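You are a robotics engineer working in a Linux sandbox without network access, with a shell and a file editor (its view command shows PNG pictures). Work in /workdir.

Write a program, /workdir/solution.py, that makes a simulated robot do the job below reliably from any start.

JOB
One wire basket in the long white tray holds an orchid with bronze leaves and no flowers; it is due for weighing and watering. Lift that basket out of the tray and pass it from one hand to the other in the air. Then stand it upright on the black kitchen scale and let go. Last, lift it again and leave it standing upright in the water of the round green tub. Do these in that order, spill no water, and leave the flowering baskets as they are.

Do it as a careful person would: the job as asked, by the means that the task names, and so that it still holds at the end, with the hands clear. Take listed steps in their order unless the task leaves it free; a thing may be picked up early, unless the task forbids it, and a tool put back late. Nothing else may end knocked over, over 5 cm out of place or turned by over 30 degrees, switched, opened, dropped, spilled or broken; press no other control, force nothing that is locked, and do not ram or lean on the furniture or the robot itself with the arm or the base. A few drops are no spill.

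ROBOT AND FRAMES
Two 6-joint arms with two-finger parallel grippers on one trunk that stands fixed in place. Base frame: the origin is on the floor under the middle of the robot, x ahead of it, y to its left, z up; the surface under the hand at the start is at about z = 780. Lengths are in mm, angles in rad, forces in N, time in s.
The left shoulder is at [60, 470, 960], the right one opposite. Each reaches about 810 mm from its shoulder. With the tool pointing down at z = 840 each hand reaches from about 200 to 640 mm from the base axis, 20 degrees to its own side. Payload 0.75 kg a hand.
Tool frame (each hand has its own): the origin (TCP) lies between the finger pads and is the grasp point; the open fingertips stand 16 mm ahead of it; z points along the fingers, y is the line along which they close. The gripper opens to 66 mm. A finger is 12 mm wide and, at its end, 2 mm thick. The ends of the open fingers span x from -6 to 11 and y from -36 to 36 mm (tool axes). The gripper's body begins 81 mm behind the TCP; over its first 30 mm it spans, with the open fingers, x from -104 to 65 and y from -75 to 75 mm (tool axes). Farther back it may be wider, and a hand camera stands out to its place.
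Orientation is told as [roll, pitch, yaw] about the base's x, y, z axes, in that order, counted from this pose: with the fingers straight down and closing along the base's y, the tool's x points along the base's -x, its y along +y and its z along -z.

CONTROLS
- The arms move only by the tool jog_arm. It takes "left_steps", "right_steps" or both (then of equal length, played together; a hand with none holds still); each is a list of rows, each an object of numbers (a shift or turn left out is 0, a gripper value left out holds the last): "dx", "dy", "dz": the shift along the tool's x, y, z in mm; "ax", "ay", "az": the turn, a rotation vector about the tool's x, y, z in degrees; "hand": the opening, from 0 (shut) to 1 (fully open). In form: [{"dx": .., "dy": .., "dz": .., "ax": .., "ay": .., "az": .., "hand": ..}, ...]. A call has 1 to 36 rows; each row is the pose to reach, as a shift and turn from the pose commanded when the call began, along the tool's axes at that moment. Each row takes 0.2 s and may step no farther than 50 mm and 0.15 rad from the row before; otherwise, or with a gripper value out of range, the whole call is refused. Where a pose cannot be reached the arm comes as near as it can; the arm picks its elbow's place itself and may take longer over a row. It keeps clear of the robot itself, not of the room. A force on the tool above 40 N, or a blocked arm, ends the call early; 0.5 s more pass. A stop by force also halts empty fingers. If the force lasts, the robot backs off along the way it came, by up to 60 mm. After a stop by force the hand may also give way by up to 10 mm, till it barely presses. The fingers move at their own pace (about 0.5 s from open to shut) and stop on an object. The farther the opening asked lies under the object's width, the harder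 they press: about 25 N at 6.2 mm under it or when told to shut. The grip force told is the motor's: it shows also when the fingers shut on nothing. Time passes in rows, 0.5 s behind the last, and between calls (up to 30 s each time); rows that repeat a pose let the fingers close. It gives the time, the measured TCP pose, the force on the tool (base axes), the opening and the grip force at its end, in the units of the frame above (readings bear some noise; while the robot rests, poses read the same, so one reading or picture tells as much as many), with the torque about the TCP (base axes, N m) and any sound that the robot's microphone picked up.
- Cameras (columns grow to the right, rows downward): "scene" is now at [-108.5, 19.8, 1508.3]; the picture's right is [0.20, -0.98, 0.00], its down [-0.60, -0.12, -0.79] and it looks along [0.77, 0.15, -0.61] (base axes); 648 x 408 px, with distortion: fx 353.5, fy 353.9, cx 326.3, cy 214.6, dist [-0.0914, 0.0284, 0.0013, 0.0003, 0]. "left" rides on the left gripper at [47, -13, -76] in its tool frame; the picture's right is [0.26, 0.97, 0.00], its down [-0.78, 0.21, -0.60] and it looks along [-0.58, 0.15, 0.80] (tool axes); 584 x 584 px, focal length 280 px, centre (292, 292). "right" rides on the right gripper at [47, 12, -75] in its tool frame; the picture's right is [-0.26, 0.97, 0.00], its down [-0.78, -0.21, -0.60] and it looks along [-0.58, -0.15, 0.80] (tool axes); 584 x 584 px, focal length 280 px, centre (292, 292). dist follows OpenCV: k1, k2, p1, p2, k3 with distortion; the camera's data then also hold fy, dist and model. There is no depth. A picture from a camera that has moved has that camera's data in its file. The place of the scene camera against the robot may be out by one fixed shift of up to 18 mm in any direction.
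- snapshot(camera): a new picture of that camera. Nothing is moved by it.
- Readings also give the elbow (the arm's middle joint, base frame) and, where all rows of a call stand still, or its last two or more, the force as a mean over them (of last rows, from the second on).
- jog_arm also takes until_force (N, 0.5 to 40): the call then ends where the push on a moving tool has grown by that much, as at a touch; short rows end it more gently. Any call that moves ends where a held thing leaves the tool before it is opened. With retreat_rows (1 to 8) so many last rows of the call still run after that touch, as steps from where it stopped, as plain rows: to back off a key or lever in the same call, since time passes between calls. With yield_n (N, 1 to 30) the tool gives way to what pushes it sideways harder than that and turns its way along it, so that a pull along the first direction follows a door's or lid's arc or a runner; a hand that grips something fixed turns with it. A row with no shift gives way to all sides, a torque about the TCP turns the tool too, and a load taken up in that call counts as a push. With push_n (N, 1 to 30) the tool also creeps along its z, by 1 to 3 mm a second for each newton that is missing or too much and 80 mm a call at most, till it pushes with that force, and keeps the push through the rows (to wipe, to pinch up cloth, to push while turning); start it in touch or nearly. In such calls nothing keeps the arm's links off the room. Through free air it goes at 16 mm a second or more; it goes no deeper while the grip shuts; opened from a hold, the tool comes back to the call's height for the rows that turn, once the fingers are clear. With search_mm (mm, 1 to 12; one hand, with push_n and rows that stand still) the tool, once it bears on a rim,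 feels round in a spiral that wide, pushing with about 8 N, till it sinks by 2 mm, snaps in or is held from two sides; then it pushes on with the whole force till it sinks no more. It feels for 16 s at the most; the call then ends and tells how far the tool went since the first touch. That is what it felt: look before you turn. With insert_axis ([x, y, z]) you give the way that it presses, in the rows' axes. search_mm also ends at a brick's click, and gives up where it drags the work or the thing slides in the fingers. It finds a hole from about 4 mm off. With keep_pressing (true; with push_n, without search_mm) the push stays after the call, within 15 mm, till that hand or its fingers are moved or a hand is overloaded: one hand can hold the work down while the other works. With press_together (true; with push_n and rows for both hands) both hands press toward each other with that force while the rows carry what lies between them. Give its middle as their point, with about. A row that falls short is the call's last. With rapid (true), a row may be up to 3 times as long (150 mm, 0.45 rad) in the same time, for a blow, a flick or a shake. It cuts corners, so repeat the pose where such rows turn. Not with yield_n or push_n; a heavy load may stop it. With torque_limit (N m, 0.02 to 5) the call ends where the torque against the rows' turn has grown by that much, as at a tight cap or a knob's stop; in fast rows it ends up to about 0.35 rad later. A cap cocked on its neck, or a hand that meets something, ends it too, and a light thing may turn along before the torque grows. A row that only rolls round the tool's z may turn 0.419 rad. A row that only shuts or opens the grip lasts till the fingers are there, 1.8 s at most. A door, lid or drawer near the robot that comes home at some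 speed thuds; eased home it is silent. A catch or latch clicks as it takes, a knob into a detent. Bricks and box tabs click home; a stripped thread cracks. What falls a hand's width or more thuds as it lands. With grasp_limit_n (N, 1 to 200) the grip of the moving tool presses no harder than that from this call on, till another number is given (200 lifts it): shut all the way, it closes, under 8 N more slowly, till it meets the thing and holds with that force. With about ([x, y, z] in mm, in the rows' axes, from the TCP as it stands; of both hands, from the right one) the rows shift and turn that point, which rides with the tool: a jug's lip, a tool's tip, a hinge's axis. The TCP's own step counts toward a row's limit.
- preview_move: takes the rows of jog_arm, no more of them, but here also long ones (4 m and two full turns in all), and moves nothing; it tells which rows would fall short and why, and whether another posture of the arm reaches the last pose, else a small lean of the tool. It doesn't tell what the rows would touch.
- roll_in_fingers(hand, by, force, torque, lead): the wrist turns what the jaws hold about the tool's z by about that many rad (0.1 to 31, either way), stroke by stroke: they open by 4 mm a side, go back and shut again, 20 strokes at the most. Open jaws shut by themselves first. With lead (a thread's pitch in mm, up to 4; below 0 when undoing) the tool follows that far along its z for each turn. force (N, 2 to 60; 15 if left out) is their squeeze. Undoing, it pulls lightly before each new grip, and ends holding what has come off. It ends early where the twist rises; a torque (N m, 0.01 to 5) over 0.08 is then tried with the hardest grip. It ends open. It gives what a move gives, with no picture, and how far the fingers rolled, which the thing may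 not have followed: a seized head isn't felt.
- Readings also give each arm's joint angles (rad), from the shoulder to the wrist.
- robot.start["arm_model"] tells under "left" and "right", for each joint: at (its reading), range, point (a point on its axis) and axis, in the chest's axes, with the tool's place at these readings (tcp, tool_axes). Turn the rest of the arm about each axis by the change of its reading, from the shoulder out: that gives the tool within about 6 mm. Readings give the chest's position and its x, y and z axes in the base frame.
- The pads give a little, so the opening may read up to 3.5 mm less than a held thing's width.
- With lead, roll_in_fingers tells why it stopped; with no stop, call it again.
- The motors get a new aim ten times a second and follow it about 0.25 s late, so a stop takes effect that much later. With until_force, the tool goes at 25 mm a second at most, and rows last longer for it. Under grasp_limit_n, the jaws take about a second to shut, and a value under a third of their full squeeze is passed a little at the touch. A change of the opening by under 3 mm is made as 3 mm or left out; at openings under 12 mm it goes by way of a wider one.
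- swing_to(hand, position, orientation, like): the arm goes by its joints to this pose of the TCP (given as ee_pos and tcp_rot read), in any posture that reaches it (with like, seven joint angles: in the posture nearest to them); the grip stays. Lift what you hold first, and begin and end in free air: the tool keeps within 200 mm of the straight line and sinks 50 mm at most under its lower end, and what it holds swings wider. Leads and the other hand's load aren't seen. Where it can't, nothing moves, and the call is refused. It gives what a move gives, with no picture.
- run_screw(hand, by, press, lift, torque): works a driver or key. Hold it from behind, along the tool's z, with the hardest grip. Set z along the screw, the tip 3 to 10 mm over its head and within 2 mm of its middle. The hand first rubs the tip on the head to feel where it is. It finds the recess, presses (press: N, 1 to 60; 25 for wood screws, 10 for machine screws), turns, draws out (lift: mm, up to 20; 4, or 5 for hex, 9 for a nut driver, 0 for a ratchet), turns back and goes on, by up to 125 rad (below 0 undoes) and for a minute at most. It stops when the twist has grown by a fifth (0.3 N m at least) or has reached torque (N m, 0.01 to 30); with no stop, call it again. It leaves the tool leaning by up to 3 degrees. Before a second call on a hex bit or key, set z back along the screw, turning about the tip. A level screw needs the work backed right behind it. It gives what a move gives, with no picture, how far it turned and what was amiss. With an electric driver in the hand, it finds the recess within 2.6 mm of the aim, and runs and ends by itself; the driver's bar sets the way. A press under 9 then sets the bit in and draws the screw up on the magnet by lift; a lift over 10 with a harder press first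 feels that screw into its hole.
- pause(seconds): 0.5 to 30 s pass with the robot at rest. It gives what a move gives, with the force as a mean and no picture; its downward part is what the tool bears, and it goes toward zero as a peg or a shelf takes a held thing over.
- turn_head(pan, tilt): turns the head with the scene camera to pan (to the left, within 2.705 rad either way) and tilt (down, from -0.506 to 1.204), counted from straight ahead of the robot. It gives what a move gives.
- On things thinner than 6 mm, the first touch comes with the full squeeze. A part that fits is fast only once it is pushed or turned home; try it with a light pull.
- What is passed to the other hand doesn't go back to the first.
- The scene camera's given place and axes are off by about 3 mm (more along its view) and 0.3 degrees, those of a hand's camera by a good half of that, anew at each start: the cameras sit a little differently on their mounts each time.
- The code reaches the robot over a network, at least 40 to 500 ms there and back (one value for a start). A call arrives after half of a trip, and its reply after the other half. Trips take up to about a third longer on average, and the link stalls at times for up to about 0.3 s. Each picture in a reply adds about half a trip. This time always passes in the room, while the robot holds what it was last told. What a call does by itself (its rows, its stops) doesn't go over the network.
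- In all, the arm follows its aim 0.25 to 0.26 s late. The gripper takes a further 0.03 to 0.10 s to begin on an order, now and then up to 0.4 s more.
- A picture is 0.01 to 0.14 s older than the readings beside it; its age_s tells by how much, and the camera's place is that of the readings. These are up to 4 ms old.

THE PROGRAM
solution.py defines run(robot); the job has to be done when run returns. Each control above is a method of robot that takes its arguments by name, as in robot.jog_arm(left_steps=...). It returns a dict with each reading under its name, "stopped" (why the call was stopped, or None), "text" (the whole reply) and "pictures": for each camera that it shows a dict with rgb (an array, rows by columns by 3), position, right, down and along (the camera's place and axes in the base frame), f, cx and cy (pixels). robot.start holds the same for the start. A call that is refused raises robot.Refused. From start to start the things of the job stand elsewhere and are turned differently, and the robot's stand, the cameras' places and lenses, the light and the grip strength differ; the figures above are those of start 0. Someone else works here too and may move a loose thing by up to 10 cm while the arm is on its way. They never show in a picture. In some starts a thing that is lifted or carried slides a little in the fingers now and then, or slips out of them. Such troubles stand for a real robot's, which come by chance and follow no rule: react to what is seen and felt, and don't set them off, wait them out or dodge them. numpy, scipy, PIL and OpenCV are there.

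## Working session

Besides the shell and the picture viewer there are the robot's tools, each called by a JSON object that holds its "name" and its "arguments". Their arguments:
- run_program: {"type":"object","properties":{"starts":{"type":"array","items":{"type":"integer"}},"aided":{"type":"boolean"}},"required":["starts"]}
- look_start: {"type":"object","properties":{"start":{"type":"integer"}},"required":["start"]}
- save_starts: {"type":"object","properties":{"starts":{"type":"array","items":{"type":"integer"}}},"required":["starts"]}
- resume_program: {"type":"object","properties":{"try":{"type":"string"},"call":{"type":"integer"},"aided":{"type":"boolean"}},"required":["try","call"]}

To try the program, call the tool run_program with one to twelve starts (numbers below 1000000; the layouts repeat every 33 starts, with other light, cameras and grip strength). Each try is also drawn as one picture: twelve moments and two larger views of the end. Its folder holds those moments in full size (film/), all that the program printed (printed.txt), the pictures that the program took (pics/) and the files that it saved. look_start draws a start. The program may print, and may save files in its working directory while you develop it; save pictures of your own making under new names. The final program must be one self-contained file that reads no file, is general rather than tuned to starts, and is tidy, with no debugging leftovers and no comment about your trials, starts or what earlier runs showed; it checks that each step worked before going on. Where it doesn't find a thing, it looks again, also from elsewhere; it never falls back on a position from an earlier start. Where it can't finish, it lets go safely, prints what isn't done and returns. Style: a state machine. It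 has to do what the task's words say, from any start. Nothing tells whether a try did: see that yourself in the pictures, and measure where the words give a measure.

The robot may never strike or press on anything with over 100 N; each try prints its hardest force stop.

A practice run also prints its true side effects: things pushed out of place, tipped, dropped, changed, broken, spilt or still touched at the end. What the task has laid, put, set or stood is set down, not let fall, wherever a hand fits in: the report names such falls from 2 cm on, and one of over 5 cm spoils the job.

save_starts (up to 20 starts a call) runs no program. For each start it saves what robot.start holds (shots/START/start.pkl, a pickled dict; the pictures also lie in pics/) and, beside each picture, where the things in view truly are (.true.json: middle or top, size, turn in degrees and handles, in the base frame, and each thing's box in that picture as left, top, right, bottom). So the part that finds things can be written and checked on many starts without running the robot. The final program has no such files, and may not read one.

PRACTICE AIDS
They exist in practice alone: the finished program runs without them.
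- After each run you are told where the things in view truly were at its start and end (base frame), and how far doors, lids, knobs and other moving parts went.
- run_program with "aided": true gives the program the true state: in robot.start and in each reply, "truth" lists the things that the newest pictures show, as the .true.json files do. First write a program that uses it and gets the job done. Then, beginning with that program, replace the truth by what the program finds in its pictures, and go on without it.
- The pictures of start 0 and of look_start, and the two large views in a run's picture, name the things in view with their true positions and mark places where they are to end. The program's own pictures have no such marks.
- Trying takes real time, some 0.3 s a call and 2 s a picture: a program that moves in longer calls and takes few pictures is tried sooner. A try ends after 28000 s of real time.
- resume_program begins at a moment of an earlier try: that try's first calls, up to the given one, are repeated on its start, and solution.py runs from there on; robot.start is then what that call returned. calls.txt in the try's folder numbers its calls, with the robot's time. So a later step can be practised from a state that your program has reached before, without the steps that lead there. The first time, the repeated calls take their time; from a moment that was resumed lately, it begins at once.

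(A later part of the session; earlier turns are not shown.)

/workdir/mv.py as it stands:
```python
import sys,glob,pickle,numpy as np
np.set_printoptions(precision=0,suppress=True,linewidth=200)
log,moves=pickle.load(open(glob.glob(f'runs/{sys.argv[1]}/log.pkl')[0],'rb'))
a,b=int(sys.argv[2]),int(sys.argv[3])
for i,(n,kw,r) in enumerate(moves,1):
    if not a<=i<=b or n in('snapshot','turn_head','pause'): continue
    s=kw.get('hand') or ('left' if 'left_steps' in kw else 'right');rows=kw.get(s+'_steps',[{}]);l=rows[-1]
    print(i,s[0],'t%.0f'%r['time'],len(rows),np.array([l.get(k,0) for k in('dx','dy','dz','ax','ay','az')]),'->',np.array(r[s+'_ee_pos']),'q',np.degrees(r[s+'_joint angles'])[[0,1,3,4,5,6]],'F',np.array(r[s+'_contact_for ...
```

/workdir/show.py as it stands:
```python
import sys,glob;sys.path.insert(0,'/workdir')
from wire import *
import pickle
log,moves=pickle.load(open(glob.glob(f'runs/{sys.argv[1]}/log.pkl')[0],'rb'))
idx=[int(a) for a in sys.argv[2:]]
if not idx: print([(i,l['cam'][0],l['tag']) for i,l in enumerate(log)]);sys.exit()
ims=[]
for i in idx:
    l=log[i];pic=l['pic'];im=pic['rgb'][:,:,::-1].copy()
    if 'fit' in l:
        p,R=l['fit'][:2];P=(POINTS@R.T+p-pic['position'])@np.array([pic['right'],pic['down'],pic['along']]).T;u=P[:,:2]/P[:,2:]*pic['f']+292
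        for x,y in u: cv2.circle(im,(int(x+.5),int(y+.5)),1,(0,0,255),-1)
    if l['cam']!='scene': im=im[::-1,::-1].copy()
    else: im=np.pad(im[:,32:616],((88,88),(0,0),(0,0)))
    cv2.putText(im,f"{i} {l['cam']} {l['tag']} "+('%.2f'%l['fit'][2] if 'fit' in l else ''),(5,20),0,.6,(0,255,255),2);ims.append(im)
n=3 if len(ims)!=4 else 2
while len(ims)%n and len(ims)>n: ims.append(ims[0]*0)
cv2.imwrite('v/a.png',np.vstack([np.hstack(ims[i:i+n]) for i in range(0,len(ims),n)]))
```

{"name": "run_program", "arguments": {"starts": [0,3,9], "aided": true}}

```text
start 0: the program ran to its end; ended at 331 s after 186 calls; force stops 1, the hardest at 40 N; side effects: none; picture: runs/012_start0/film.png
truly, at the start (base frame, mm): bronze wing basket middle [757.0, 221.0, 914.0], turned 14.0 degrees; kitchen scale pan top [428.0, 20.0, 798.0], turned -90.0 degrees; soak tub top [530.0, -200.0, 784.0], turned -90.0 degrees; kitchen scale tare button middle [324.0, -35.0, 799.0], slid to -0.0 (shut 0.0, open 2.0); kitchen scale middle [410.0, 20.0, 789.0], turned -90.0 degrees; soaking tub middle [530.0, -200.0, 831.0], turned -90.0 degrees; feed meter key middle [580.0, 24.0, 797.0], slid to -0.0 (shut 0.0, open 2.0)
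truly, at the end (base frame, mm): bronze wing basket middle [506.0, -213.0, 913.0], turned -128.0 degrees; kitchen scale pan top [428.0, 20.0, 798.0], turned -90.0 degrees; bronze wing label middle [500.0, -220.0, 927.0], turned to -3.5 degrees (shut -35.0, open 50.0); bronze wing orchid middle [511.0, -208.0, 856.0], turned -128.0 degrees; soaking tub middle [530.0, -200.0, 831.0], turned -90.0 degrees; long orchid leaf middle [707.0, -294.0, 927.0], turned to -0.0 degrees (shut -60.0, open 70.0); long orchid leaf middle [739.0, -261.0, 938.0], turned to 0.0 degrees (shut -60.0, open 70.0); long orchid leaf middle [758.0, -280.0, 945.0], turned to 0.0 degrees (shut -60.0, open 70.0); plant mister trigger middle [615.0, -596.0, 960.0], turned to -0.0 degrees (shut 0.0, open 20.0); spiral notebook middle [430.0, -496.0, 787.0], turned -90.0 degrees; long orchid leaf middle [797.0, -189.0, 1049.0], turned to -0.0 degrees (shut -60.0, open 70.0); long orchid leaf middle [776.0, -289.0, 943.0], turned to 0.1 degrees (shut -60.0, open 70.0); long orchid leaf middle [775.0, -246.0, 938.0], turned to 0.0 degrees (shut -60.0, open 70.0); kitchen scale tare button middle [324.0, -35.0, 799.0], slid to -0.0 (shut 0.0, open 2.0); long orchid leaf middle [829.0, -200.0, 1000.0], turned to 0.0 degrees (shut -60.0, open 70.0); long orchid leaf middle [833.0, -179.0, 1003.0], turned to 0.0 degrees (shut -60.0, open 70.0)
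truly, parts that move: kitchen scale tare button slides from 0 (shut) to 2 (open) mm: -0 at the start, -0 to -0 on the way, -0 at the end; feed meter key slides from 0 (shut) to 2 (open) mm: -0 at the start, -0 to -0 on the way, -0 at the end; long orchid leaf turns from -60 (shut) to 70 (open) degrees: -0 at the start, -0 to -0 on the way, -0 at the end; long orchid leaf turns from -60 (shut) to 70 (open) degrees: 0 at the start, 0 to 0 on the way, 0 at the end; long orchid leaf turns from -60 (shut) to 70 (open) degrees: 0 at the start, 0 to 0 on the way, 0 at the end; long orchid leaf turns from -60 (shut) to 70 (open) degrees: -0 at the start, -0 to -0 on the way, -0 at the end; long orchid leaf turns from -60 (shut) to 70 (open) degrees: 0.1 at the start, 0.1 to 0.1 on the way, 0.1 at the end; plant mister trigger turns from 0 (shut) to 20 (open) degrees: -0 at the start, -0 to -0 on the way, -0 at the end
present: the left hand cannot reach [ 483.  -18. 1124.]
weigh: stopped in row 3 (right hand): the force on the tool passed its limit at 40 N (the readings are from after the stop); the commanded pose is now the measured one
The basket has been passed, weighed and stands in the tub.

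start 3: the program ran to its end; ended at 216 s after 144 calls; force stops 3, the hardest at 40 N; side effects: none; picture: runs/012_start3/film.png
truly, at the start (base frame, mm): bronze wing basket middle [784.0, 321.0, 914.0], turned -144.0 degrees; kitchen scale pan top [428.0, 20.0, 798.0], turned -90.0 degrees; soak tub top [530.0, -200.0, 784.0], turned -90.0 degrees; kitchen scale tare button middle [324.0, -35.0, 799.0], slid to -0.0 (shut 0.0, open 2.0); kitchen scale middle [410.0, 20.0, 789.0], turned -90.0 degrees; soaking tub middle [530.0, -200.0, 831.0], turned -90.0 degrees; feed meter key middle [580.0, 24.0, 797.0], slid to -0.0 (shut 0.0, open 2.0); feed meter middle [580.0, 85.0, 788.0], turned -90.0 degrees
truly, at the end (base frame, mm): bronze wing basket middle [538.0, -202.0, 913.0], turned -168.0 degrees; kitchen scale pan top [428.0, 20.0, 798.0], turned -90.0 degrees; soak tub top [530.0, -200.0, 784.0], turned -90.0 degrees; bronze wing label middle [529.0, -204.0, 927.0], turned to -2.9 degrees (shut -35.0, open 50.0); soaking tub middle [530.0, -200.0, 831.0], turned -90.0 degrees; bronze wing orchid middle [535.0, -203.0, 848.0], turned -168.0 degrees; long orchid leaf middle [707.0, -294.0, 927.0], turned to -0.0 degrees (shut -60.0, open 70.0); long orchid leaf middle [739.0, -261.0, 938.0], turned to 0.0 degrees (shut -60.0, open 70.0); long orchid leaf middle [797.0, -189.0, 1049.0], turned to -0.0 degrees (shut -60.0, open 70.0); long orchid leaf middle [758.0, -280.0, 945.0], turned to 0.0 degrees (shut -60.0, open 70.0); kitchen scale tare button middle [324.0, -35.0, 799.0], slid to -0.0 (shut 0.0, open 2.0); long orchid leaf middle [775.0, -246.0, 938.0], turned to 0.0 degrees (shut -60.0, open 70.0); long orchid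 leaf middle [776.0, -289.0, 943.0], turned to 0.1 degrees (shut -60.0, open 70.0); kitchen scale middle [410.0, 20.0, 789.0], turned -90.0 degrees; spiral notebook middle [430.0, -497.0, 787.0], turned -90.0 degrees; long orchid leaf middle [829.0, -200.0, 1000.0], turned to 0.0 degrees (shut -60.0, open 70.0)
truly, parts that move: kitchen scale tare button slides from 0 (shut) to 2 (open) mm: -0 at the start, -0 to -0 on the way, -0 at the end; feed meter key slides from 0 (shut) to 2 (open) mm: -0 at the start, -0 to -0 on the way, -0 at the end; long orchid leaf turns from -60 (shut) to 70 (open) degrees: -0 at the start, -0 to -0 on the way, -0 at the end; long orchid leaf turns from -60 (shut) to 70 (open) degrees: 0 at the start, 0 to 0 on the way, 0 at the end; long orchid leaf turns from -60 (shut) to 70 (open) degrees: 0 at the start, 0 to 0 on the way, 0 at the end; long orchid leaf turns from -60 (shut) to 70 (open) degrees: -0 at the start, -0 to -0 on the way, -0 at the end; long orchid leaf turns from -60 (shut) to 70 (open) degrees: 0.1 at the start, 0.1 to 0.1 on the way, 0.1 at the end; long orchid leaf turns from -60 (shut) to 70 (open) degrees: 0 at the start, 0 to 0 on the way, 0 at the end
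fold: stopped in row 24 (left hand): the force on the tool passed its limit at 40 N (the readings are from after the stop); the commanded pose is now the measured one
lift: stopped in row 3 (left hand): the force on the tool passed its limit at 40 N (the readings are from after the stop); the commanded pose is now the measured one
fold: stopped in row 6 (left hand): the force on the tool passed its limit at 40 N (the readings are from after the stop); the commanded pose is now the measured one
The basket has been passed, weighed and stands in the tub.

start 9: the program ran to its end; ended at 210 s after 125 calls; force stops 0; side effects: none; picture: runs/012_start9/film.png
truly, at the start (base frame, mm): bronze wing basket middle [670.0, 284.0, 914.0], turned -76.0 degrees; kitchen scale pan top [378.0, 20.0, 798.0], turned -90.0 degrees; soak tub top [480.0, -200.0, 784.0], turned -90.0 degrees; kitchen scale tare button middle [274.0, -35.0, 799.0], slid to -0.0 (shut 0.0, open 2.0); soaking tub middle [480.0, -200.0, 831.0], turned -90.0 degrees; kitchen scale middle [360.0, 20.0, 789.0], turned -90.0 degrees; long orchid leaf middle [657.0, -294.0, 927.0], turned to -0.0 degrees (shut -60.0, open 70.0); feed meter middle [530.0, 85.0, 788.0], turned -90.0 degrees; long orchid leaf middle [689.0, -261.0, 938.0], turned to 0.0 degrees (shut -60.0, open 70.0); lava stone middle [668.0, 667.0, 829.0], turned -105.0 degrees; long orchid leaf middle [747.0, -189.0, 1049.0], turned to -0.0 degrees (shut -60.0, open 70.0); long orchid leaf middle [708.0, -280.0, 945.0], turned to 0.0 degrees (shut -60.0, open 70.0); lava stone middle [670.0, 640.0, 829.0], turned 85.0 degrees; lava stone middle [666.0, 614.0, 827.0], turned -79.0 degrees; long orchid leaf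 middle [725.0, -246.0, 938.0], turned to 0.0 degrees (shut -60.0, open 70.0); rose skirt label middle [710.0, 621.0, 930.0], turned to -0.0 degrees (shut -35.0, open 50.0)
truly, at the end (base frame, mm): bronze wing basket middle [491.0, -194.0, 913.0], turned -166.0 degrees; kitchen scale pan top [378.0, 20.0, 798.0], turned -90.0 degrees; soak tub top [480.0, -200.0, 784.0], turned -90.0 degrees; bronze wing label middle [482.0, -197.0, 927.0], turned to -2.0 degrees (shut -35.0, open 50.0); soaking tub middle [480.0, -200.0, 831.0], turned -90.0 degrees; bronze wing orchid middle [489.0, -195.0, 848.0], turned -165.0 degrees; long orchid leaf middle [657.0, -294.0, 927.0], turned to -0.0 degrees (shut -60.0, open 70.0); long orchid leaf middle [689.0, -261.0, 938.0], turned to 0.0 degrees (shut -60.0, open 70.0); kitchen scale tare button middle [274.0, -35.0, 799.0], slid to -0.0 (shut 0.0, open 2.0); long orchid leaf middle [747.0, -189.0, 1049.0], turned to -0.0 degrees (shut -60.0, open 70.0); long orchid leaf middle [708.0, -280.0, 945.0], turned to 0.0 degrees (shut -60.0, open 70.0); long orchid leaf middle [725.0, -246.0, 938.0], turned to 0.0 degrees (shut -60.0, open 70.0); long orchid leaf middle [726.0, -289.0, 943.0], turned to 0.1 degrees (shut -60.0, open 70.0); kitchen scale middle [360.0, 20.0, 789.0], turned -90.0 degrees; long orchid leaf middle [779.0, -200.0, 1000.0], turned to 0.0 degrees (shut -60.0, open 70.0); spiral notebook middle [380.0, -497.0, 787.0], turned -90.0 degrees
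truly, parts that move: kitchen scale tare button slides from 0 (shut) to 2 (open) mm: -0 at the start, -0 to -0 on the way, -0 at the end; long orchid leaf turns from -60 (shut) to 70 (open) degrees: -0 at the start, -0 to -0 on the way, -0 at the end; long orchid leaf turns from -60 (shut) to 70 (open) degrees: 0 at the start, 0 to 0 on the way, 0 at the end; long orchid leaf turns from -60 (shut) to 70 (open) degrees: -0 at the start, -0 to -0 on the way, -0 at the end; long orchid leaf turns from -60 (shut) to 70 (open) degrees: 0 at the start, 0 to 0 on the way, 0 at the end; long orchid leaf turns from -60 (shut) to 70 (open) degrees: 0 at the start, 0 to 0 on the way, 0 at the end; rose skirt label turns from -35 (shut) to 50 (open) degrees: -0 at the start, -0 to -0 on the way, -0 at the end; long orchid leaf turns from -60 (shut) to 70 (open) degrees: 0.1 at the start, 0.1 to 0.1 on the way, 0.1 at the end
The basket has been passed, weighed and stands in the tub.
```

```bash
cd /workdir; sed -n '/== lift/,$p' runs/012_start0/dev.txt | cut -c1-175 | sed 's/  */ /g'
```

```text
== lift t=41 call 22 gaps 20.5 66.0 N 11.6 0.1
== present t=46 call 23 gaps 19.8 66.0 N 7.8 0.0
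== fold t=46 call 23 gaps 19.8 66.0 N 7.8 0.0
== present t=75 call 31 gaps 19.5 66.0 N 6.9 0.1
 [8] found scale [ 848. -565. 798.] 0.64 err [ 420. -585.] TRUE [ 465. 62. 1124.] yaw -69 tilt 7 foot 895
 [9] L ok 0.48 12 [ 444.5 68.5 1111.8] d2 tool [ -9.2 -2.7 -13.7] yaw -76 up [0.1 1.2] head -118 gap 19.5 TRUE [ 465. 63. 1124.] yaw -69 tilt 7 foot 895
 TROUBLE the left hand cannot reach [ 483. -18. 1124.] 
== recover t=82 call 35 gaps 19.5 66.0 N 7.1 0.1
== lift t=82 call 35 gaps 19.5 66.0 N 7.1 0.1
== present t=83 call 36 gaps 19.5 66.0 N 6.8 0.2
== fold t=83 call 36 gaps 19.5 66.0 N 6.8 0.2
== present t=97 call 41 gaps 19.5 66.0 N 6.8 0.1
 [10] found scale [433. 27.5 798. ] 0.66 err [5. 7.5] TRUE [ 456. 52. 1154.] yaw -70 tilt 6 foot 926
 [11] L ok 0.49 14 [ 435.4 58.4 1138.7] d2 tool [ -6.9 -3.1 -13.7] yaw -67 up [2.6 2.4] head -120 gap 19.5 TRUE [ 456. 52. 1153.] yaw -70 tilt 6 foot 925
== take t=106 call 46 gaps 19.5 66.0 N 6.9 0.2
 [12] R ok 0.74 26 [ 478.6 18.2 1072.4] d48 tool [ 10. -45.7 111.3] yaw -50 up [3.7 0.9] head 102 gap 66.0 TRUE [ 455. 26. 1080.] yaw -52 tilt 6 foot 852
 [13] R ok 0.67 30 [ 478.3 23.2 1072.7] d5 tool [12.1 0.5 77. ] yaw -54 up [ 3.9 -2.3] head 103 gap 66.0 TRUE [ 455. 26. 1079.] yaw -52 tilt 6 foot 851
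 [14] R ok 0.52 17 [ 476.3 25.2 1073.4] d3 tool [21.9 2.9 40.7] yaw -54 up [ 3.5 -1.8] head 102 gap 66.0 TRUE [ 455. 26. 1078.] yaw -52 tilt 6 foot 850
 [15] R ok 0.40 9 [ 474.6 25.2 1074. ] d2 tool [30.8 2.4 5.6] yaw -55 up [ 3.6 -2.6] head 102 gap 66.0 TRUE [ 455. 26. 1078.] yaw -52 tilt 6 foot 850
 [16] R ok 0.38 8 [ 475.2 25.6 1072.8] d1 tool [32.6 1.9 6. ] yaw -56 up [ 3.1 -2.8] head 102 gap 66.0 TRUE [ 456. 26. 1077.] yaw -52 tilt 6 foot 849
== hand_over t=131 call 59 gaps 19.8 2.5 N 7.1 25.0
 [17] L ok 0.50 14 [ 429.2 32.1 1063.5] d4 tool [ -4.5 -6.4 -13.7] yaw -67 up [-3.8 1.9] head -102 gap 19.8 TRUE [ 456. 27. 1077.] yaw -60 tilt 5 foot 849
 [18] L ok 0.66 17 [ 429.2 32.9 1067.6] d4 tool [ -8.2 -6.6 -14.3] yaw -70 up [-5.8 -1.7] head -102 gap 33.8 TRUE [ 456. 27. 1085.] yaw -62 tilt 4 foot 857
 pinch test True 3.6 
 [19] L ok 0.72 32 [ 426.9 25.7 1077.4] d12 tool [ 12.4 -5.3 101.1] yaw -65 up [-2.4 -2.6] head -102 gap 65.8 TRUE [ 457. 27. 1086.] yaw -62 tilt 4 foot 858
== weigh t=150 call 68 gaps 65.8 2.2 N 0.0 24.9
 [20] found rim [455. 37.5 858.1] 0.17 err [-3. -1.5] TRUE [ 457. 27. 1085.] yaw -62 tilt 4 foot 857
 [21] found scale [430.5 22.5 798. ] 0.56 err [2.5 2.5] TRUE [ 457. 27. 1085.] yaw -62 tilt 4 foot 857
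!! 71 jog_arm stopped in row 3 (right hand): the force on the tool passed its limit at 40 N (the reading []
 TROUBLE stopped in row 3 (right hand): the force on the tool passed its limit at 40 N (the readings are from after the stop); the commanded pose is now the measured one 
== recover t=153 call 71 gaps 65.8 2.2 N 0.0 24.9
== approach t=171 call 83 gaps 65.8 66.0 N 0.1 0.1
 [22] R ok 0.87 6 [443.1 33.3 999.8] d36 tool [ 63.4 29.1 130.2] yaw 118 up [1.7 2.5] head 49 gap 66.0 TRUE [ 435. 32. 1021.] yaw -61 tilt 0 foot 798
== grasp t=176 call 85 gaps 65.8 66.0 N 0.2 0.1
 [23] R ok 0.87 8 [ 447.6 32.8 1002.9] d6 tool [ 4.2 -8.1 84.3] yaw -62 up [-0.5 1.6] head 73 gap 66.0 TRUE [ 435. 32. 1021.] yaw -61 tilt 0 foot 798
 [24] R ok 0.74 35 [ 447.1 33.7 1005.7] d3 tool [-8.6 0.8 33.1] yaw -62 up [-0.5 1.8] head 73 gap 66.0 TRUE [ 435. 32. 1021.] yaw -61 tilt 0 foot 798
 [25] R ok 0.63 24 [ 447.2 34.2 1009.8] d4 tool [-17.5 0.6 -11.1] yaw -60 up [-0.3 2.2] head 73 gap 66.0 TRUE [ 435. 32. 1021.] yaw -61 tilt 0 foot 798
 [26] R ok 0.66 24 [ 447.3 34. 1010. ] d0 tool [-13.8 -1. -12.2] yaw -60 up [-0.6 2. ] head 73 gap 66.0 TRUE [ 435. 32. 1021.] yaw -61 tilt 0 foot 798
== lift t=196 call 95 gaps 65.8 19.5 N 0.0 7.7
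== weigh t=201 call 97 gaps 65.8 19.5 N 0.0 5.0
 [27] found rim None 0.14 TRUE [ 434. 34. 1154.] yaw -60 tilt 3 foot 927
 [28] found scale [433. 25. 798.] 0.68 err [5. 5.] TRUE [ 434. 34. 1154.] yaw -60 tilt 3 foot 928
 [29] found scale [433. 22.5 798. ] 0.70 err [5. 2.5] TRUE [ 439. 14. 1155.] yaw -62 tilt 3 foot 927
 touched True at -13.2 5.3 5.2 5.8 9.0 8.6 11.2 11.5 14.1 0.3 1.5 0.5 1.0 1.8 0.8 1.4 1.5 0.9 1.2 1.3 0.4 1.2 0.7 0.0 1.5 0.8 0.7 1.3 0.5 3.8 9.3 15.0
 [30] R ok 0.77 35 [ 444.2 14.3 1001.5] d10 tool [22.7 6. 87.7] yaw -64 up [0. 2.2] head 71 gap 66.0 TRUE [ 432. 15. 1021.] yaw -63 tilt 0 foot 798
 [31] found scale [430.5 22.5 798. ] 0.61 err [2.5 2.5] TRUE [ 432. 15. 1021.] yaw -63 tilt 0 foot 798
 [32] found rim [450. 25. 778.5] 0.30 err [12. 3.] TRUE [ 432. 15. 1021.] yaw -63 tilt 0 foot 798
== grasp t=250 call 134 gaps 65.8 66.0 N 0.0 0.0
 [33] R ok 0.87 41 [ 443.9 15. 1002.1] d1 tool [14.8 -1. 85.2] yaw -64 up [-0.1 2. ] head 70 gap 66.0 TRUE [ 432. 15. 1021.] yaw -63 tilt 0 foot 798
 [34] R ok 0.77 37 [ 443.8 17.1 1006. ] d4 tool [-8.7 1.5 34.4] yaw -63 up [-0.4 1.7] head 71 gap 66.0 TRUE [ 432. 15. 1021.] yaw -63 tilt 0 foot 798
 [35] R ok 0.66 26 [ 443.8 17.3 1009.9] d4 tool [-18. 0. -10.6] yaw -62 up [-0.4 2.2] head 71 gap 66.0 TRUE [ 432. 15. 1021.] yaw -63 tilt 0 foot 798
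 [36] R ok 0.67 27 [ 443.7 17. 1009.8] d0 tool [-12.9 0.7 -11.8] yaw -63 up [-0.5 2.1] head 71 gap 66.0 TRUE [ 432. 15. 1021.] yaw -63 tilt 0 foot 798
== lift t=270 call 146 gaps 65.8 19.5 N 0.1 4.8
== soak t=275 call 148 gaps 65.8 19.5 N 0.0 4.6
 [37] found tub [ 530. -200. 784.] 0.51 0.85 err [0. 0.] TRUE [ 432. 15. 1153.] yaw -63 tilt 2 foot 927
 [38] found tub [ 530. -200. 784.] 0.54 0.62 err [0. 0.] TRUE [ 511. -209. 1149.] yaw -84 tilt 6 foot 919
 touched True at -10.0 -0.1 -0.4 -0.6 -0.8 -0.4 0.0 -0.5 -1.0 -0.4 0.3 -0.3 0.4 0.3 0.4 0.1 0.2 0.3 -0.5 0.0 0.2 1.7 2.1 5.5 11.3
 [39] R ok 0.88 41 [ 509.5 -216.8 987.7] d18 tool [20.2 -2.7 77.1] yaw -84 up [0.5 2.1] head 49 gap 66.0 TRUE [ 499. -217. 1007.] yaw -83 tilt 0 foot 784
== finish t=324 call 183 gaps 65.8 66.0 N 0.1 0.0
 [40] found tub [ 532.5 -200. 784. ] 0.61 0.52 TRUE [ 499. -217. 1007.] yaw -83 tilt 0 foot 784
 off the middle [-15.3 -8.6 -19.3] 
```

```bash
cd /workdir; python3 mv.py 012_start3 15 42;  python3 mv.py 012_start0 15 32
```

```text
15 l t27 3 [-14.  -1.   1.  -0.  -0.   0.] -> [794. 323. 990.] q [  5.  58.  53. -43. -39.  41.] F [14. -1. -4.] gap 66.0  
16 l t28 3 [-9.  4. -1. -0. -1.  1.] -> [794. 325. 993.] q [  5.  58.  53. -43. -40.  40.] F [28. -3. -7.] gap 66.0  
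17 l t29 3 [-5. -5.  2.  0. -1. -0.] -> [793. 324. 994.] q [  5.  58.  53. -43. -41.  40.] F [13. -1. -7.] gap 66.0  
18 l t30 3 [-10.   0.   3.   0.  -1.   1.] -> [793. 323. 999.] q [  5.  58.  53. -42. -40.  40.] F [ 9.  0. -8.] gap 66.0  
20 l t33 3 [0 0 0 0 0 0] -> [793. 322. 999.] q [  5.  58.  53. -43. -40.  40.] F [ 9. -0. -3.] gap 20.1  
21 l t37 15 [-91.   9.  33.  -0.   0.   0.] -> [ 813.  322. 1090.] q [  5.  58.  35. -65. -28.  66.] F [-7.  2. -8.] gap 20.1  
22 l t42 25 [ -21. -180. -115.   65.   -0.  -11.] -> [ 630.  224. 1090.] q [  5.  58.  34. -81. -89.  87.] F [-12.   2.  -3.] gap 20.1 stopped in row 24 (left hand): the force on the  
23 l t44 3 [-35. -10.   7.   1.  -0.   3.] -> [ 629.  224. 1094.] q [  5.  57.  35. -82. -89.  87.] F [-9.  0.  0.] gap 20.1 stopped in row 3 (left hand): the force on the t 
24 l t45 3 [-2.  1. -3. -0. -0. -0.] -> [ 631.  226. 1091.] q [  5.  57.  34. -82. -89.  88.] F [-36.   2.  -6.] gap 20.1  
25 l t46 3 [-36. -18.   5.   4.   0.   4.] -> [ 620.  228. 1098.] q [  5.  57.  34. -82. -92.  88.] F [ -0.  -1. -12.] gap 20.1  
26 l t48 11 [-71. -15.  11.  -0.  -0.  -0.] -> [ 610.  228. 1138.] q [  5.  53.  34. -82. -92.  91.] F [ 8. -2.  3.] gap 20.1 stopped in row 6 (left hand): the force on the t 
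27 l t49 3 [-25.  -8.   3.   0.   0.   3.] -> [ 611.  229. 1137.] q [  5.  53.  34. -82. -92.  91.] F [27. -2. -2.] gap 20.1  
28 l t50 3 [-10.  -0.   2.  -0.   0.   2.] -> [ 610.  229. 1140.] q [  5.  53.  34. -82. -91.  90.] F [  1.   0. -12.] gap 20.1  
29 l t53 11 [-71. -19.  10.  -0.  -1.   0.] -> [ 586.  232. 1213.] q [  4.  45.  34. -81. -91.  97.] F [19. -1. -4.] gap 20.1  
30 l t56 11 [ 93.   4. -14.   0.   0.  -3.] -> [ 589.  232. 1148.] q [  4.  45.  47. -82. -93.  84.] F [ 8. -2.  3.] gap 20.1  
31 l t59 11 [-94. -27.  15.   0.  -0.   3.] -> [ 566.  235. 1213.] q [  4.  38.  47. -81. -92.  91.] F [18. -0. -6.] gap 20.1  
32 l t62 10 [ 85.  -0. -13.  -0.   0.  -3.] -> [ 566.  234. 1156.] q [  4.  38.  58. -82. -94.  80.] F [ 7. -2.  3.] gap 20.1  
33 l t65 11 [-91. -27.  14.   0.  -0.   3.] -> [ 542.  236. 1220.] q [  4.  31.  58. -81. -92.  87.] F [  8.  -0. -10.] gap 20.1  
34 l t68 10 [ 83.  -5. -13.  -0.   0.  -3.] -> [ 538.  236. 1160.] q [  4.  31.  69. -82. -94.  76.] F [ 8. -1.  2.] gap 20.1  
38 l t73 7 [-12. -23.  59.  -7.  -1.   2.] -> [ 515.  182. 1160.] q [ 11.  23.  83. -78. -81.  69.] F [25. -4. -4.] gap 20.1  
39 l t76 11 [ 13. -51. 104. -14.  -1.  -0.] -> [ 465.   73. 1160.] q [ 30.  14.  97. -59. -54.  53.] F [15. -8. -7.] gap 20.1  
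40 l t78 7 [ 22. -38.  56.  -8.   1.  -1.] -> [ 436.    9. 1163.] q [ 43.  14.  98. -38. -39.  36.] F [-12.  13.  -6.] gap 20.1  
41 l t80 7 [ 67.   3. -15.  -0.   1.  -0.] -> [ 438.    9. 1103.] q [ 43.  19. 102. -32. -47.  28.] F [ 2. -3.  5.] gap 20.1  
42 l t82 5 [37.  2. -7. -0.  0.  0.] -> [ 440.    9. 1064.] q [ 43.  23. 104. -30. -52.  23.] F [ 2. -3.  4.] gap 20.1  
15 l t30 3 [ 2.  3. -1. -0. -0.  0.] -> [ 764.  205. 1005.] q [ 27.  58.  50.  43. -39. -41.] F [ 6. -2.  4.] gap 66.0  
17 l t33 3 [ 6.  0. -2.  0.  0.  0.] -> [ 764.  205. 1002.] q [ 27.  59.  51.  43. -39. -41.] F [ 4. -3.  4.] gap 66.0  
18 l t35 3 [-14.   0.   2.   0.  -1.  -1.] -> [763. 206. 995.] q [ 27.  59.  52.  43. -39. -41.] F [ 17. -10.  -4.] gap 66.0  
19 l t36 3 [-10.  -0.   3.   0.  -1.  -1.] -> [764. 206. 995.] q [ 27.  58.  52.  42. -38. -40.] F [-7.  2. -5.] gap 66.0  
20 l t38 3 [-5. -3. -1. -0. -1. -0.] -> [ 764.  205. 1001.] q [ 27.  58.  51.  42. -39. -40.] F [ 1. -1. -4.] gap 66.0  
22 l t41 3 [0 0 0 0 0 0] -> [ 765.  208. 1002.] q [ 27.  58.  51.  43. -39. -42.] F [-3.  4.  0.] gap 20.5  
23 l t46 15 [-90.  -8.  32.   0.   0.   1.] -> [ 776.  199. 1109.] q [ 27.  57.  33.  65. -28. -68.] F [-9.  2. -1.] gap 19.8  
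24 l t54 36 [ -43. -195. -199.   90.   -1.  -18.] -> [ 570.    7. 1106.] q [ 27.  57.  33. -79. -66.  85.] F [-14.   7.  -5.] gap 19.5  
25 l t57 11 [ -4. -85. -19.  25.  -0.  -5.] -> [ 485.   31. 1104.] q [ 27.  58.  33. -80. -92.  90.] F [16. -9. -1.] gap 19.5  
26 l t60 11 [-69. -16.  14.  -0.   0.   0.] -> [ 475.   36. 1153.] q [ 27.  52.  33. -80. -91.  96.] F [ -0.   0. -12.] gap 19.5  
27 l t63 9 [ 74.   9. -14.  -0.  -0.  -3.] -> [ 479.   34. 1099.] q [ 27.  54.  41. -80. -92.  88.] F [18. -8. -2.] gap 19.5  
28 l t66 11 [-87. -25.  17.   0.  -0.   2.] -> [ 464.   42. 1171.] q [ 27.  47.  41. -80. -91.  95.] F [19. -9. -6.] gap 19.5  
29 l t69 11 [ 82.   2. -16.  -0.   1.  -1.] -> [ 462.   43. 1101.] q [ 27.  47.  53. -80. -93.  82.] F [ 20. -11.  -3.] gap 19.5  
30 l t72 11 [-77. -22.  15.   0.  -1.   1.] -> [ 447.   50. 1168.] q [ 27.  41.  52. -80. -92.  89.] F [14. -6. -8.] gap 19.5  
31 l t75 10 [ 70.  -5. -14.  -0.   0.  -1.] -> [ 440.   54. 1105.] q [ 27.  41.  64. -80. -94.  78.] F [ 21. -12.  -6.] gap 19.5  
```

```bash
cd /workdir; python3 show.py 012_start0 8 21 28 12 16 18; for s in 3 9; do grep -E 'found|pinch|touched|middle|TROUBLE| NO ' runs/012_start$s/dev.txt | cut -c1-150 | sed 's/  */ /g'; grep -A2 -E '== take' runs/012_start$s/dev.txt | cut -c1-175| sed 's/  */ /g'; done
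```

```text
 [0] found scale [433. 22.5 798. ] 0.82 err [5. 2.5] TRUE [ 775. 319. 1007.] yaw -99 tilt 0 foot 784
 [1] found tub [ 532.5 -197.5 784. ] 0.77 0.93 err [2.5 2.5] TRUE [ 775. 319. 1007.] yaw -99 tilt 0 foot 784
 [2] found basket [795. 325. 784.] 0.00 err [11. 4.] 
 TROUBLE stopped in row 24 (left hand): the force on the tool passed its limit at 40 N (the readings are from after the stop); the commanded pose is 
 TROUBLE stopped in row 3 (left hand): the force on the tool passed its limit at 40 N (the readings are from after the stop); the commanded pose is n
 TROUBLE stopped in row 6 (left hand): the force on the tool passed its limit at 40 N (the readings are from after the stop); the commanded pose is n
 [7] found scale [433. 22.5 798. ] 0.83 err [5. 2.5] TRUE [ 529. 241. 1169.] yaw 212 tilt 8 foot 938
 pinch test True 4.5 
 [17] found rim [427.5 27.5 858.9] 0.22 err [-1.5 5.5] TRUE [ 424. 12. 1081.] yaw -101 tilt 5 foot 853
 [18] found scale [435.5 22.5 798. ] 0.69 err [7.5 2.5] TRUE [ 424. 12. 1081.] yaw -101 tilt 5 foot 853
 [19] found scale [433. 22.5 798. ] 0.68 err [5. 2.5] TRUE [ 435. 8. 1081.] yaw -102 tilt 5 foot 854
 touched True at -1.1 -3.3 -0.6 -0.8 -0.7 -1.2 -1.3 -1.9 -1.6 -1.2 3.3 8.7
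 [21] found scale [433. 22.5 798. ] 0.75 TRUE [ 430. 26. 1021.] yaw -100 tilt 0 foot 798
 [22] found rim [442.5 30. 788.6] 0.32 err [3.5 2. ] TRUE [ 430. 26. 1021.] yaw -100 tilt 0 foot 798
 [27] found tub [ 532.5 -197.5 784. ] 0.46 0.46 err [2.5 2.5] TRUE [ 433. 26. 1153.] yaw -102 tilt 7 foot 922
 [28] found tub [ 532.5 -197.5 784. ] 0.66 0.78 err [2.5 2.5] TRUE [ 530. -221. 1154.] yaw -127 tilt 7 foot 924
 touched True at -11.4 -0.3 0.1 0.2 0.1 0.4 0.6 0.2 0.4 -0.1 0.0 -0.6 -0.5 0.0 -0.3 -0.7 0.0 -0.4 -0.9 -0.5 0.6 -0.4 0.8 1.6 6.4 11.6
 [30] found tub [ 530. -197.5 784. ] 0.64 0.54 err [0. 2.5] TRUE [ 529. -200. 1007.] yaw -123 tilt 0 foot 784
 off the middle [ 1.6 13.6 -19.7] 
== take t=82 call 42 gaps 20.1 66.0 N 12.9 0.2
 [9] R ok 0.60 23 [ 448.8 -1. 1073.8] d27 tool [ 4.4 -20.2 117.6] yaw -129 up [-0.9 -0.2] head 67 gap 66.0 TRUE [ 423. 14. 1076.] yaw -118 tilt 5 foot 848
 [10] R ok 0.54 17 [ 447.7 0.1 1072.4] d2 tool [13.7 -0.2 72.7] yaw -120 up [-0.6 0.1] head 67 gap 66.0 TRUE [ 424. 14. 1075.] yaw -118 tilt 5 foot 847
 [0] found scale [380.5 15. 798. ] 0.82 err [ 2.5 -5. ] TRUE [ 669. 275. 1007.] yaw -31 tilt 0 foot 784
 [1] found tub [ 480. -210. 784.] 0.69 0.95 err [ 0. -10.] TRUE [ 669. 275. 1007.] yaw -31 tilt 0 foot 784
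 [2] found basket [690. 280. 784.] 0.00 err [20. -4.] 
 [7] found scale [380.5 15. 798. ] 0.81 err [ 2.5 -5. ] TRUE [ 671. 272. 1103.] yaw -39 tilt 1 foot 879
 pinch test True 7.9 
 [17] found rim [392.5 5. 861.7] 0.24 err [-2.5 -7. ] TRUE [ 386. 10. 1084.] yaw -104 tilt 1 foot 861
 [18] found scale [380.5 15. 798. ] 0.64 err [ 2.5 -5. ] TRUE [ 386. 10. 1084.] yaw -104 tilt 1 foot 861
 [19] found scale [380.5 15. 798. ] 0.65 err [ 2.5 -5. ] TRUE [ 374. 20. 1084.] yaw -102 tilt 1 foot 861
 touched True at 3.2 0.4 0.6 0.7 0.2 0.7 0.2 0.3 -0.2 2.5 8.4 14.3
 [21] found scale [380.5 15. 798. ] 0.69 TRUE [ 372. 20. 1021.] yaw -99 tilt 0 foot 798
 [22] found rim [370. 15. 805.1] 0.37 err [-11. -7.] TRUE [ 372. 20. 1021.] yaw -99 tilt 0 foot 798
 [27] found tub [ 482.5 -207.5 784. ] 0.35 0.37 TRUE [ 374. 20. 1145.] yaw -95 tilt 4 foot 918
 [28] found tub [ 480. -207.5 784. ] 0.53 0.68 err [ 0. -7.5] TRUE [ 486. -194. 1142.] yaw -120 tilt 4 foot 915
 touched True at -2.0 -0.3 -0.3 0.1 0.0 -0.1 -0.4 -0.5 -1.3 -0.8 -0.4 0.1 -0.4 0.0 -0.3 -0.4 0.1 0.6 0.7 0.9 1.4 4.7 8.2 12.7
 [30] found tub [ 480. -207.5 784. ] 0.53 0.50 err [ 0. -7.5] TRUE [ 483. -192. 1007.] yaw -121 tilt 0 foot 784
 off the middle [ 1.2 -6.6 1.9] 
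== take t=56 call 28 gaps 19.2 66.1 N 7.4 0.2
 [9] R ok 0.57 21 [ 379.6 1.7 1078.3] d13 tool [ 0.8 -7.1 121.2] yaw -107 up [ 3.9 -4.3] head 66 gap 66.1 TRUE [ 387. 12. 1074.] yaw -107 tilt 3 foot 848
 [10] R ok 0.56 19 [ 380. 3.3 1075.9] d3 tool [15.5 -0. 75.2] yaw -109 up [ 5.1 -1.6] head 67 gap 66.1 TRUE [ 386. 12. 1073.] yaw -107 tilt 3 foot 846
```

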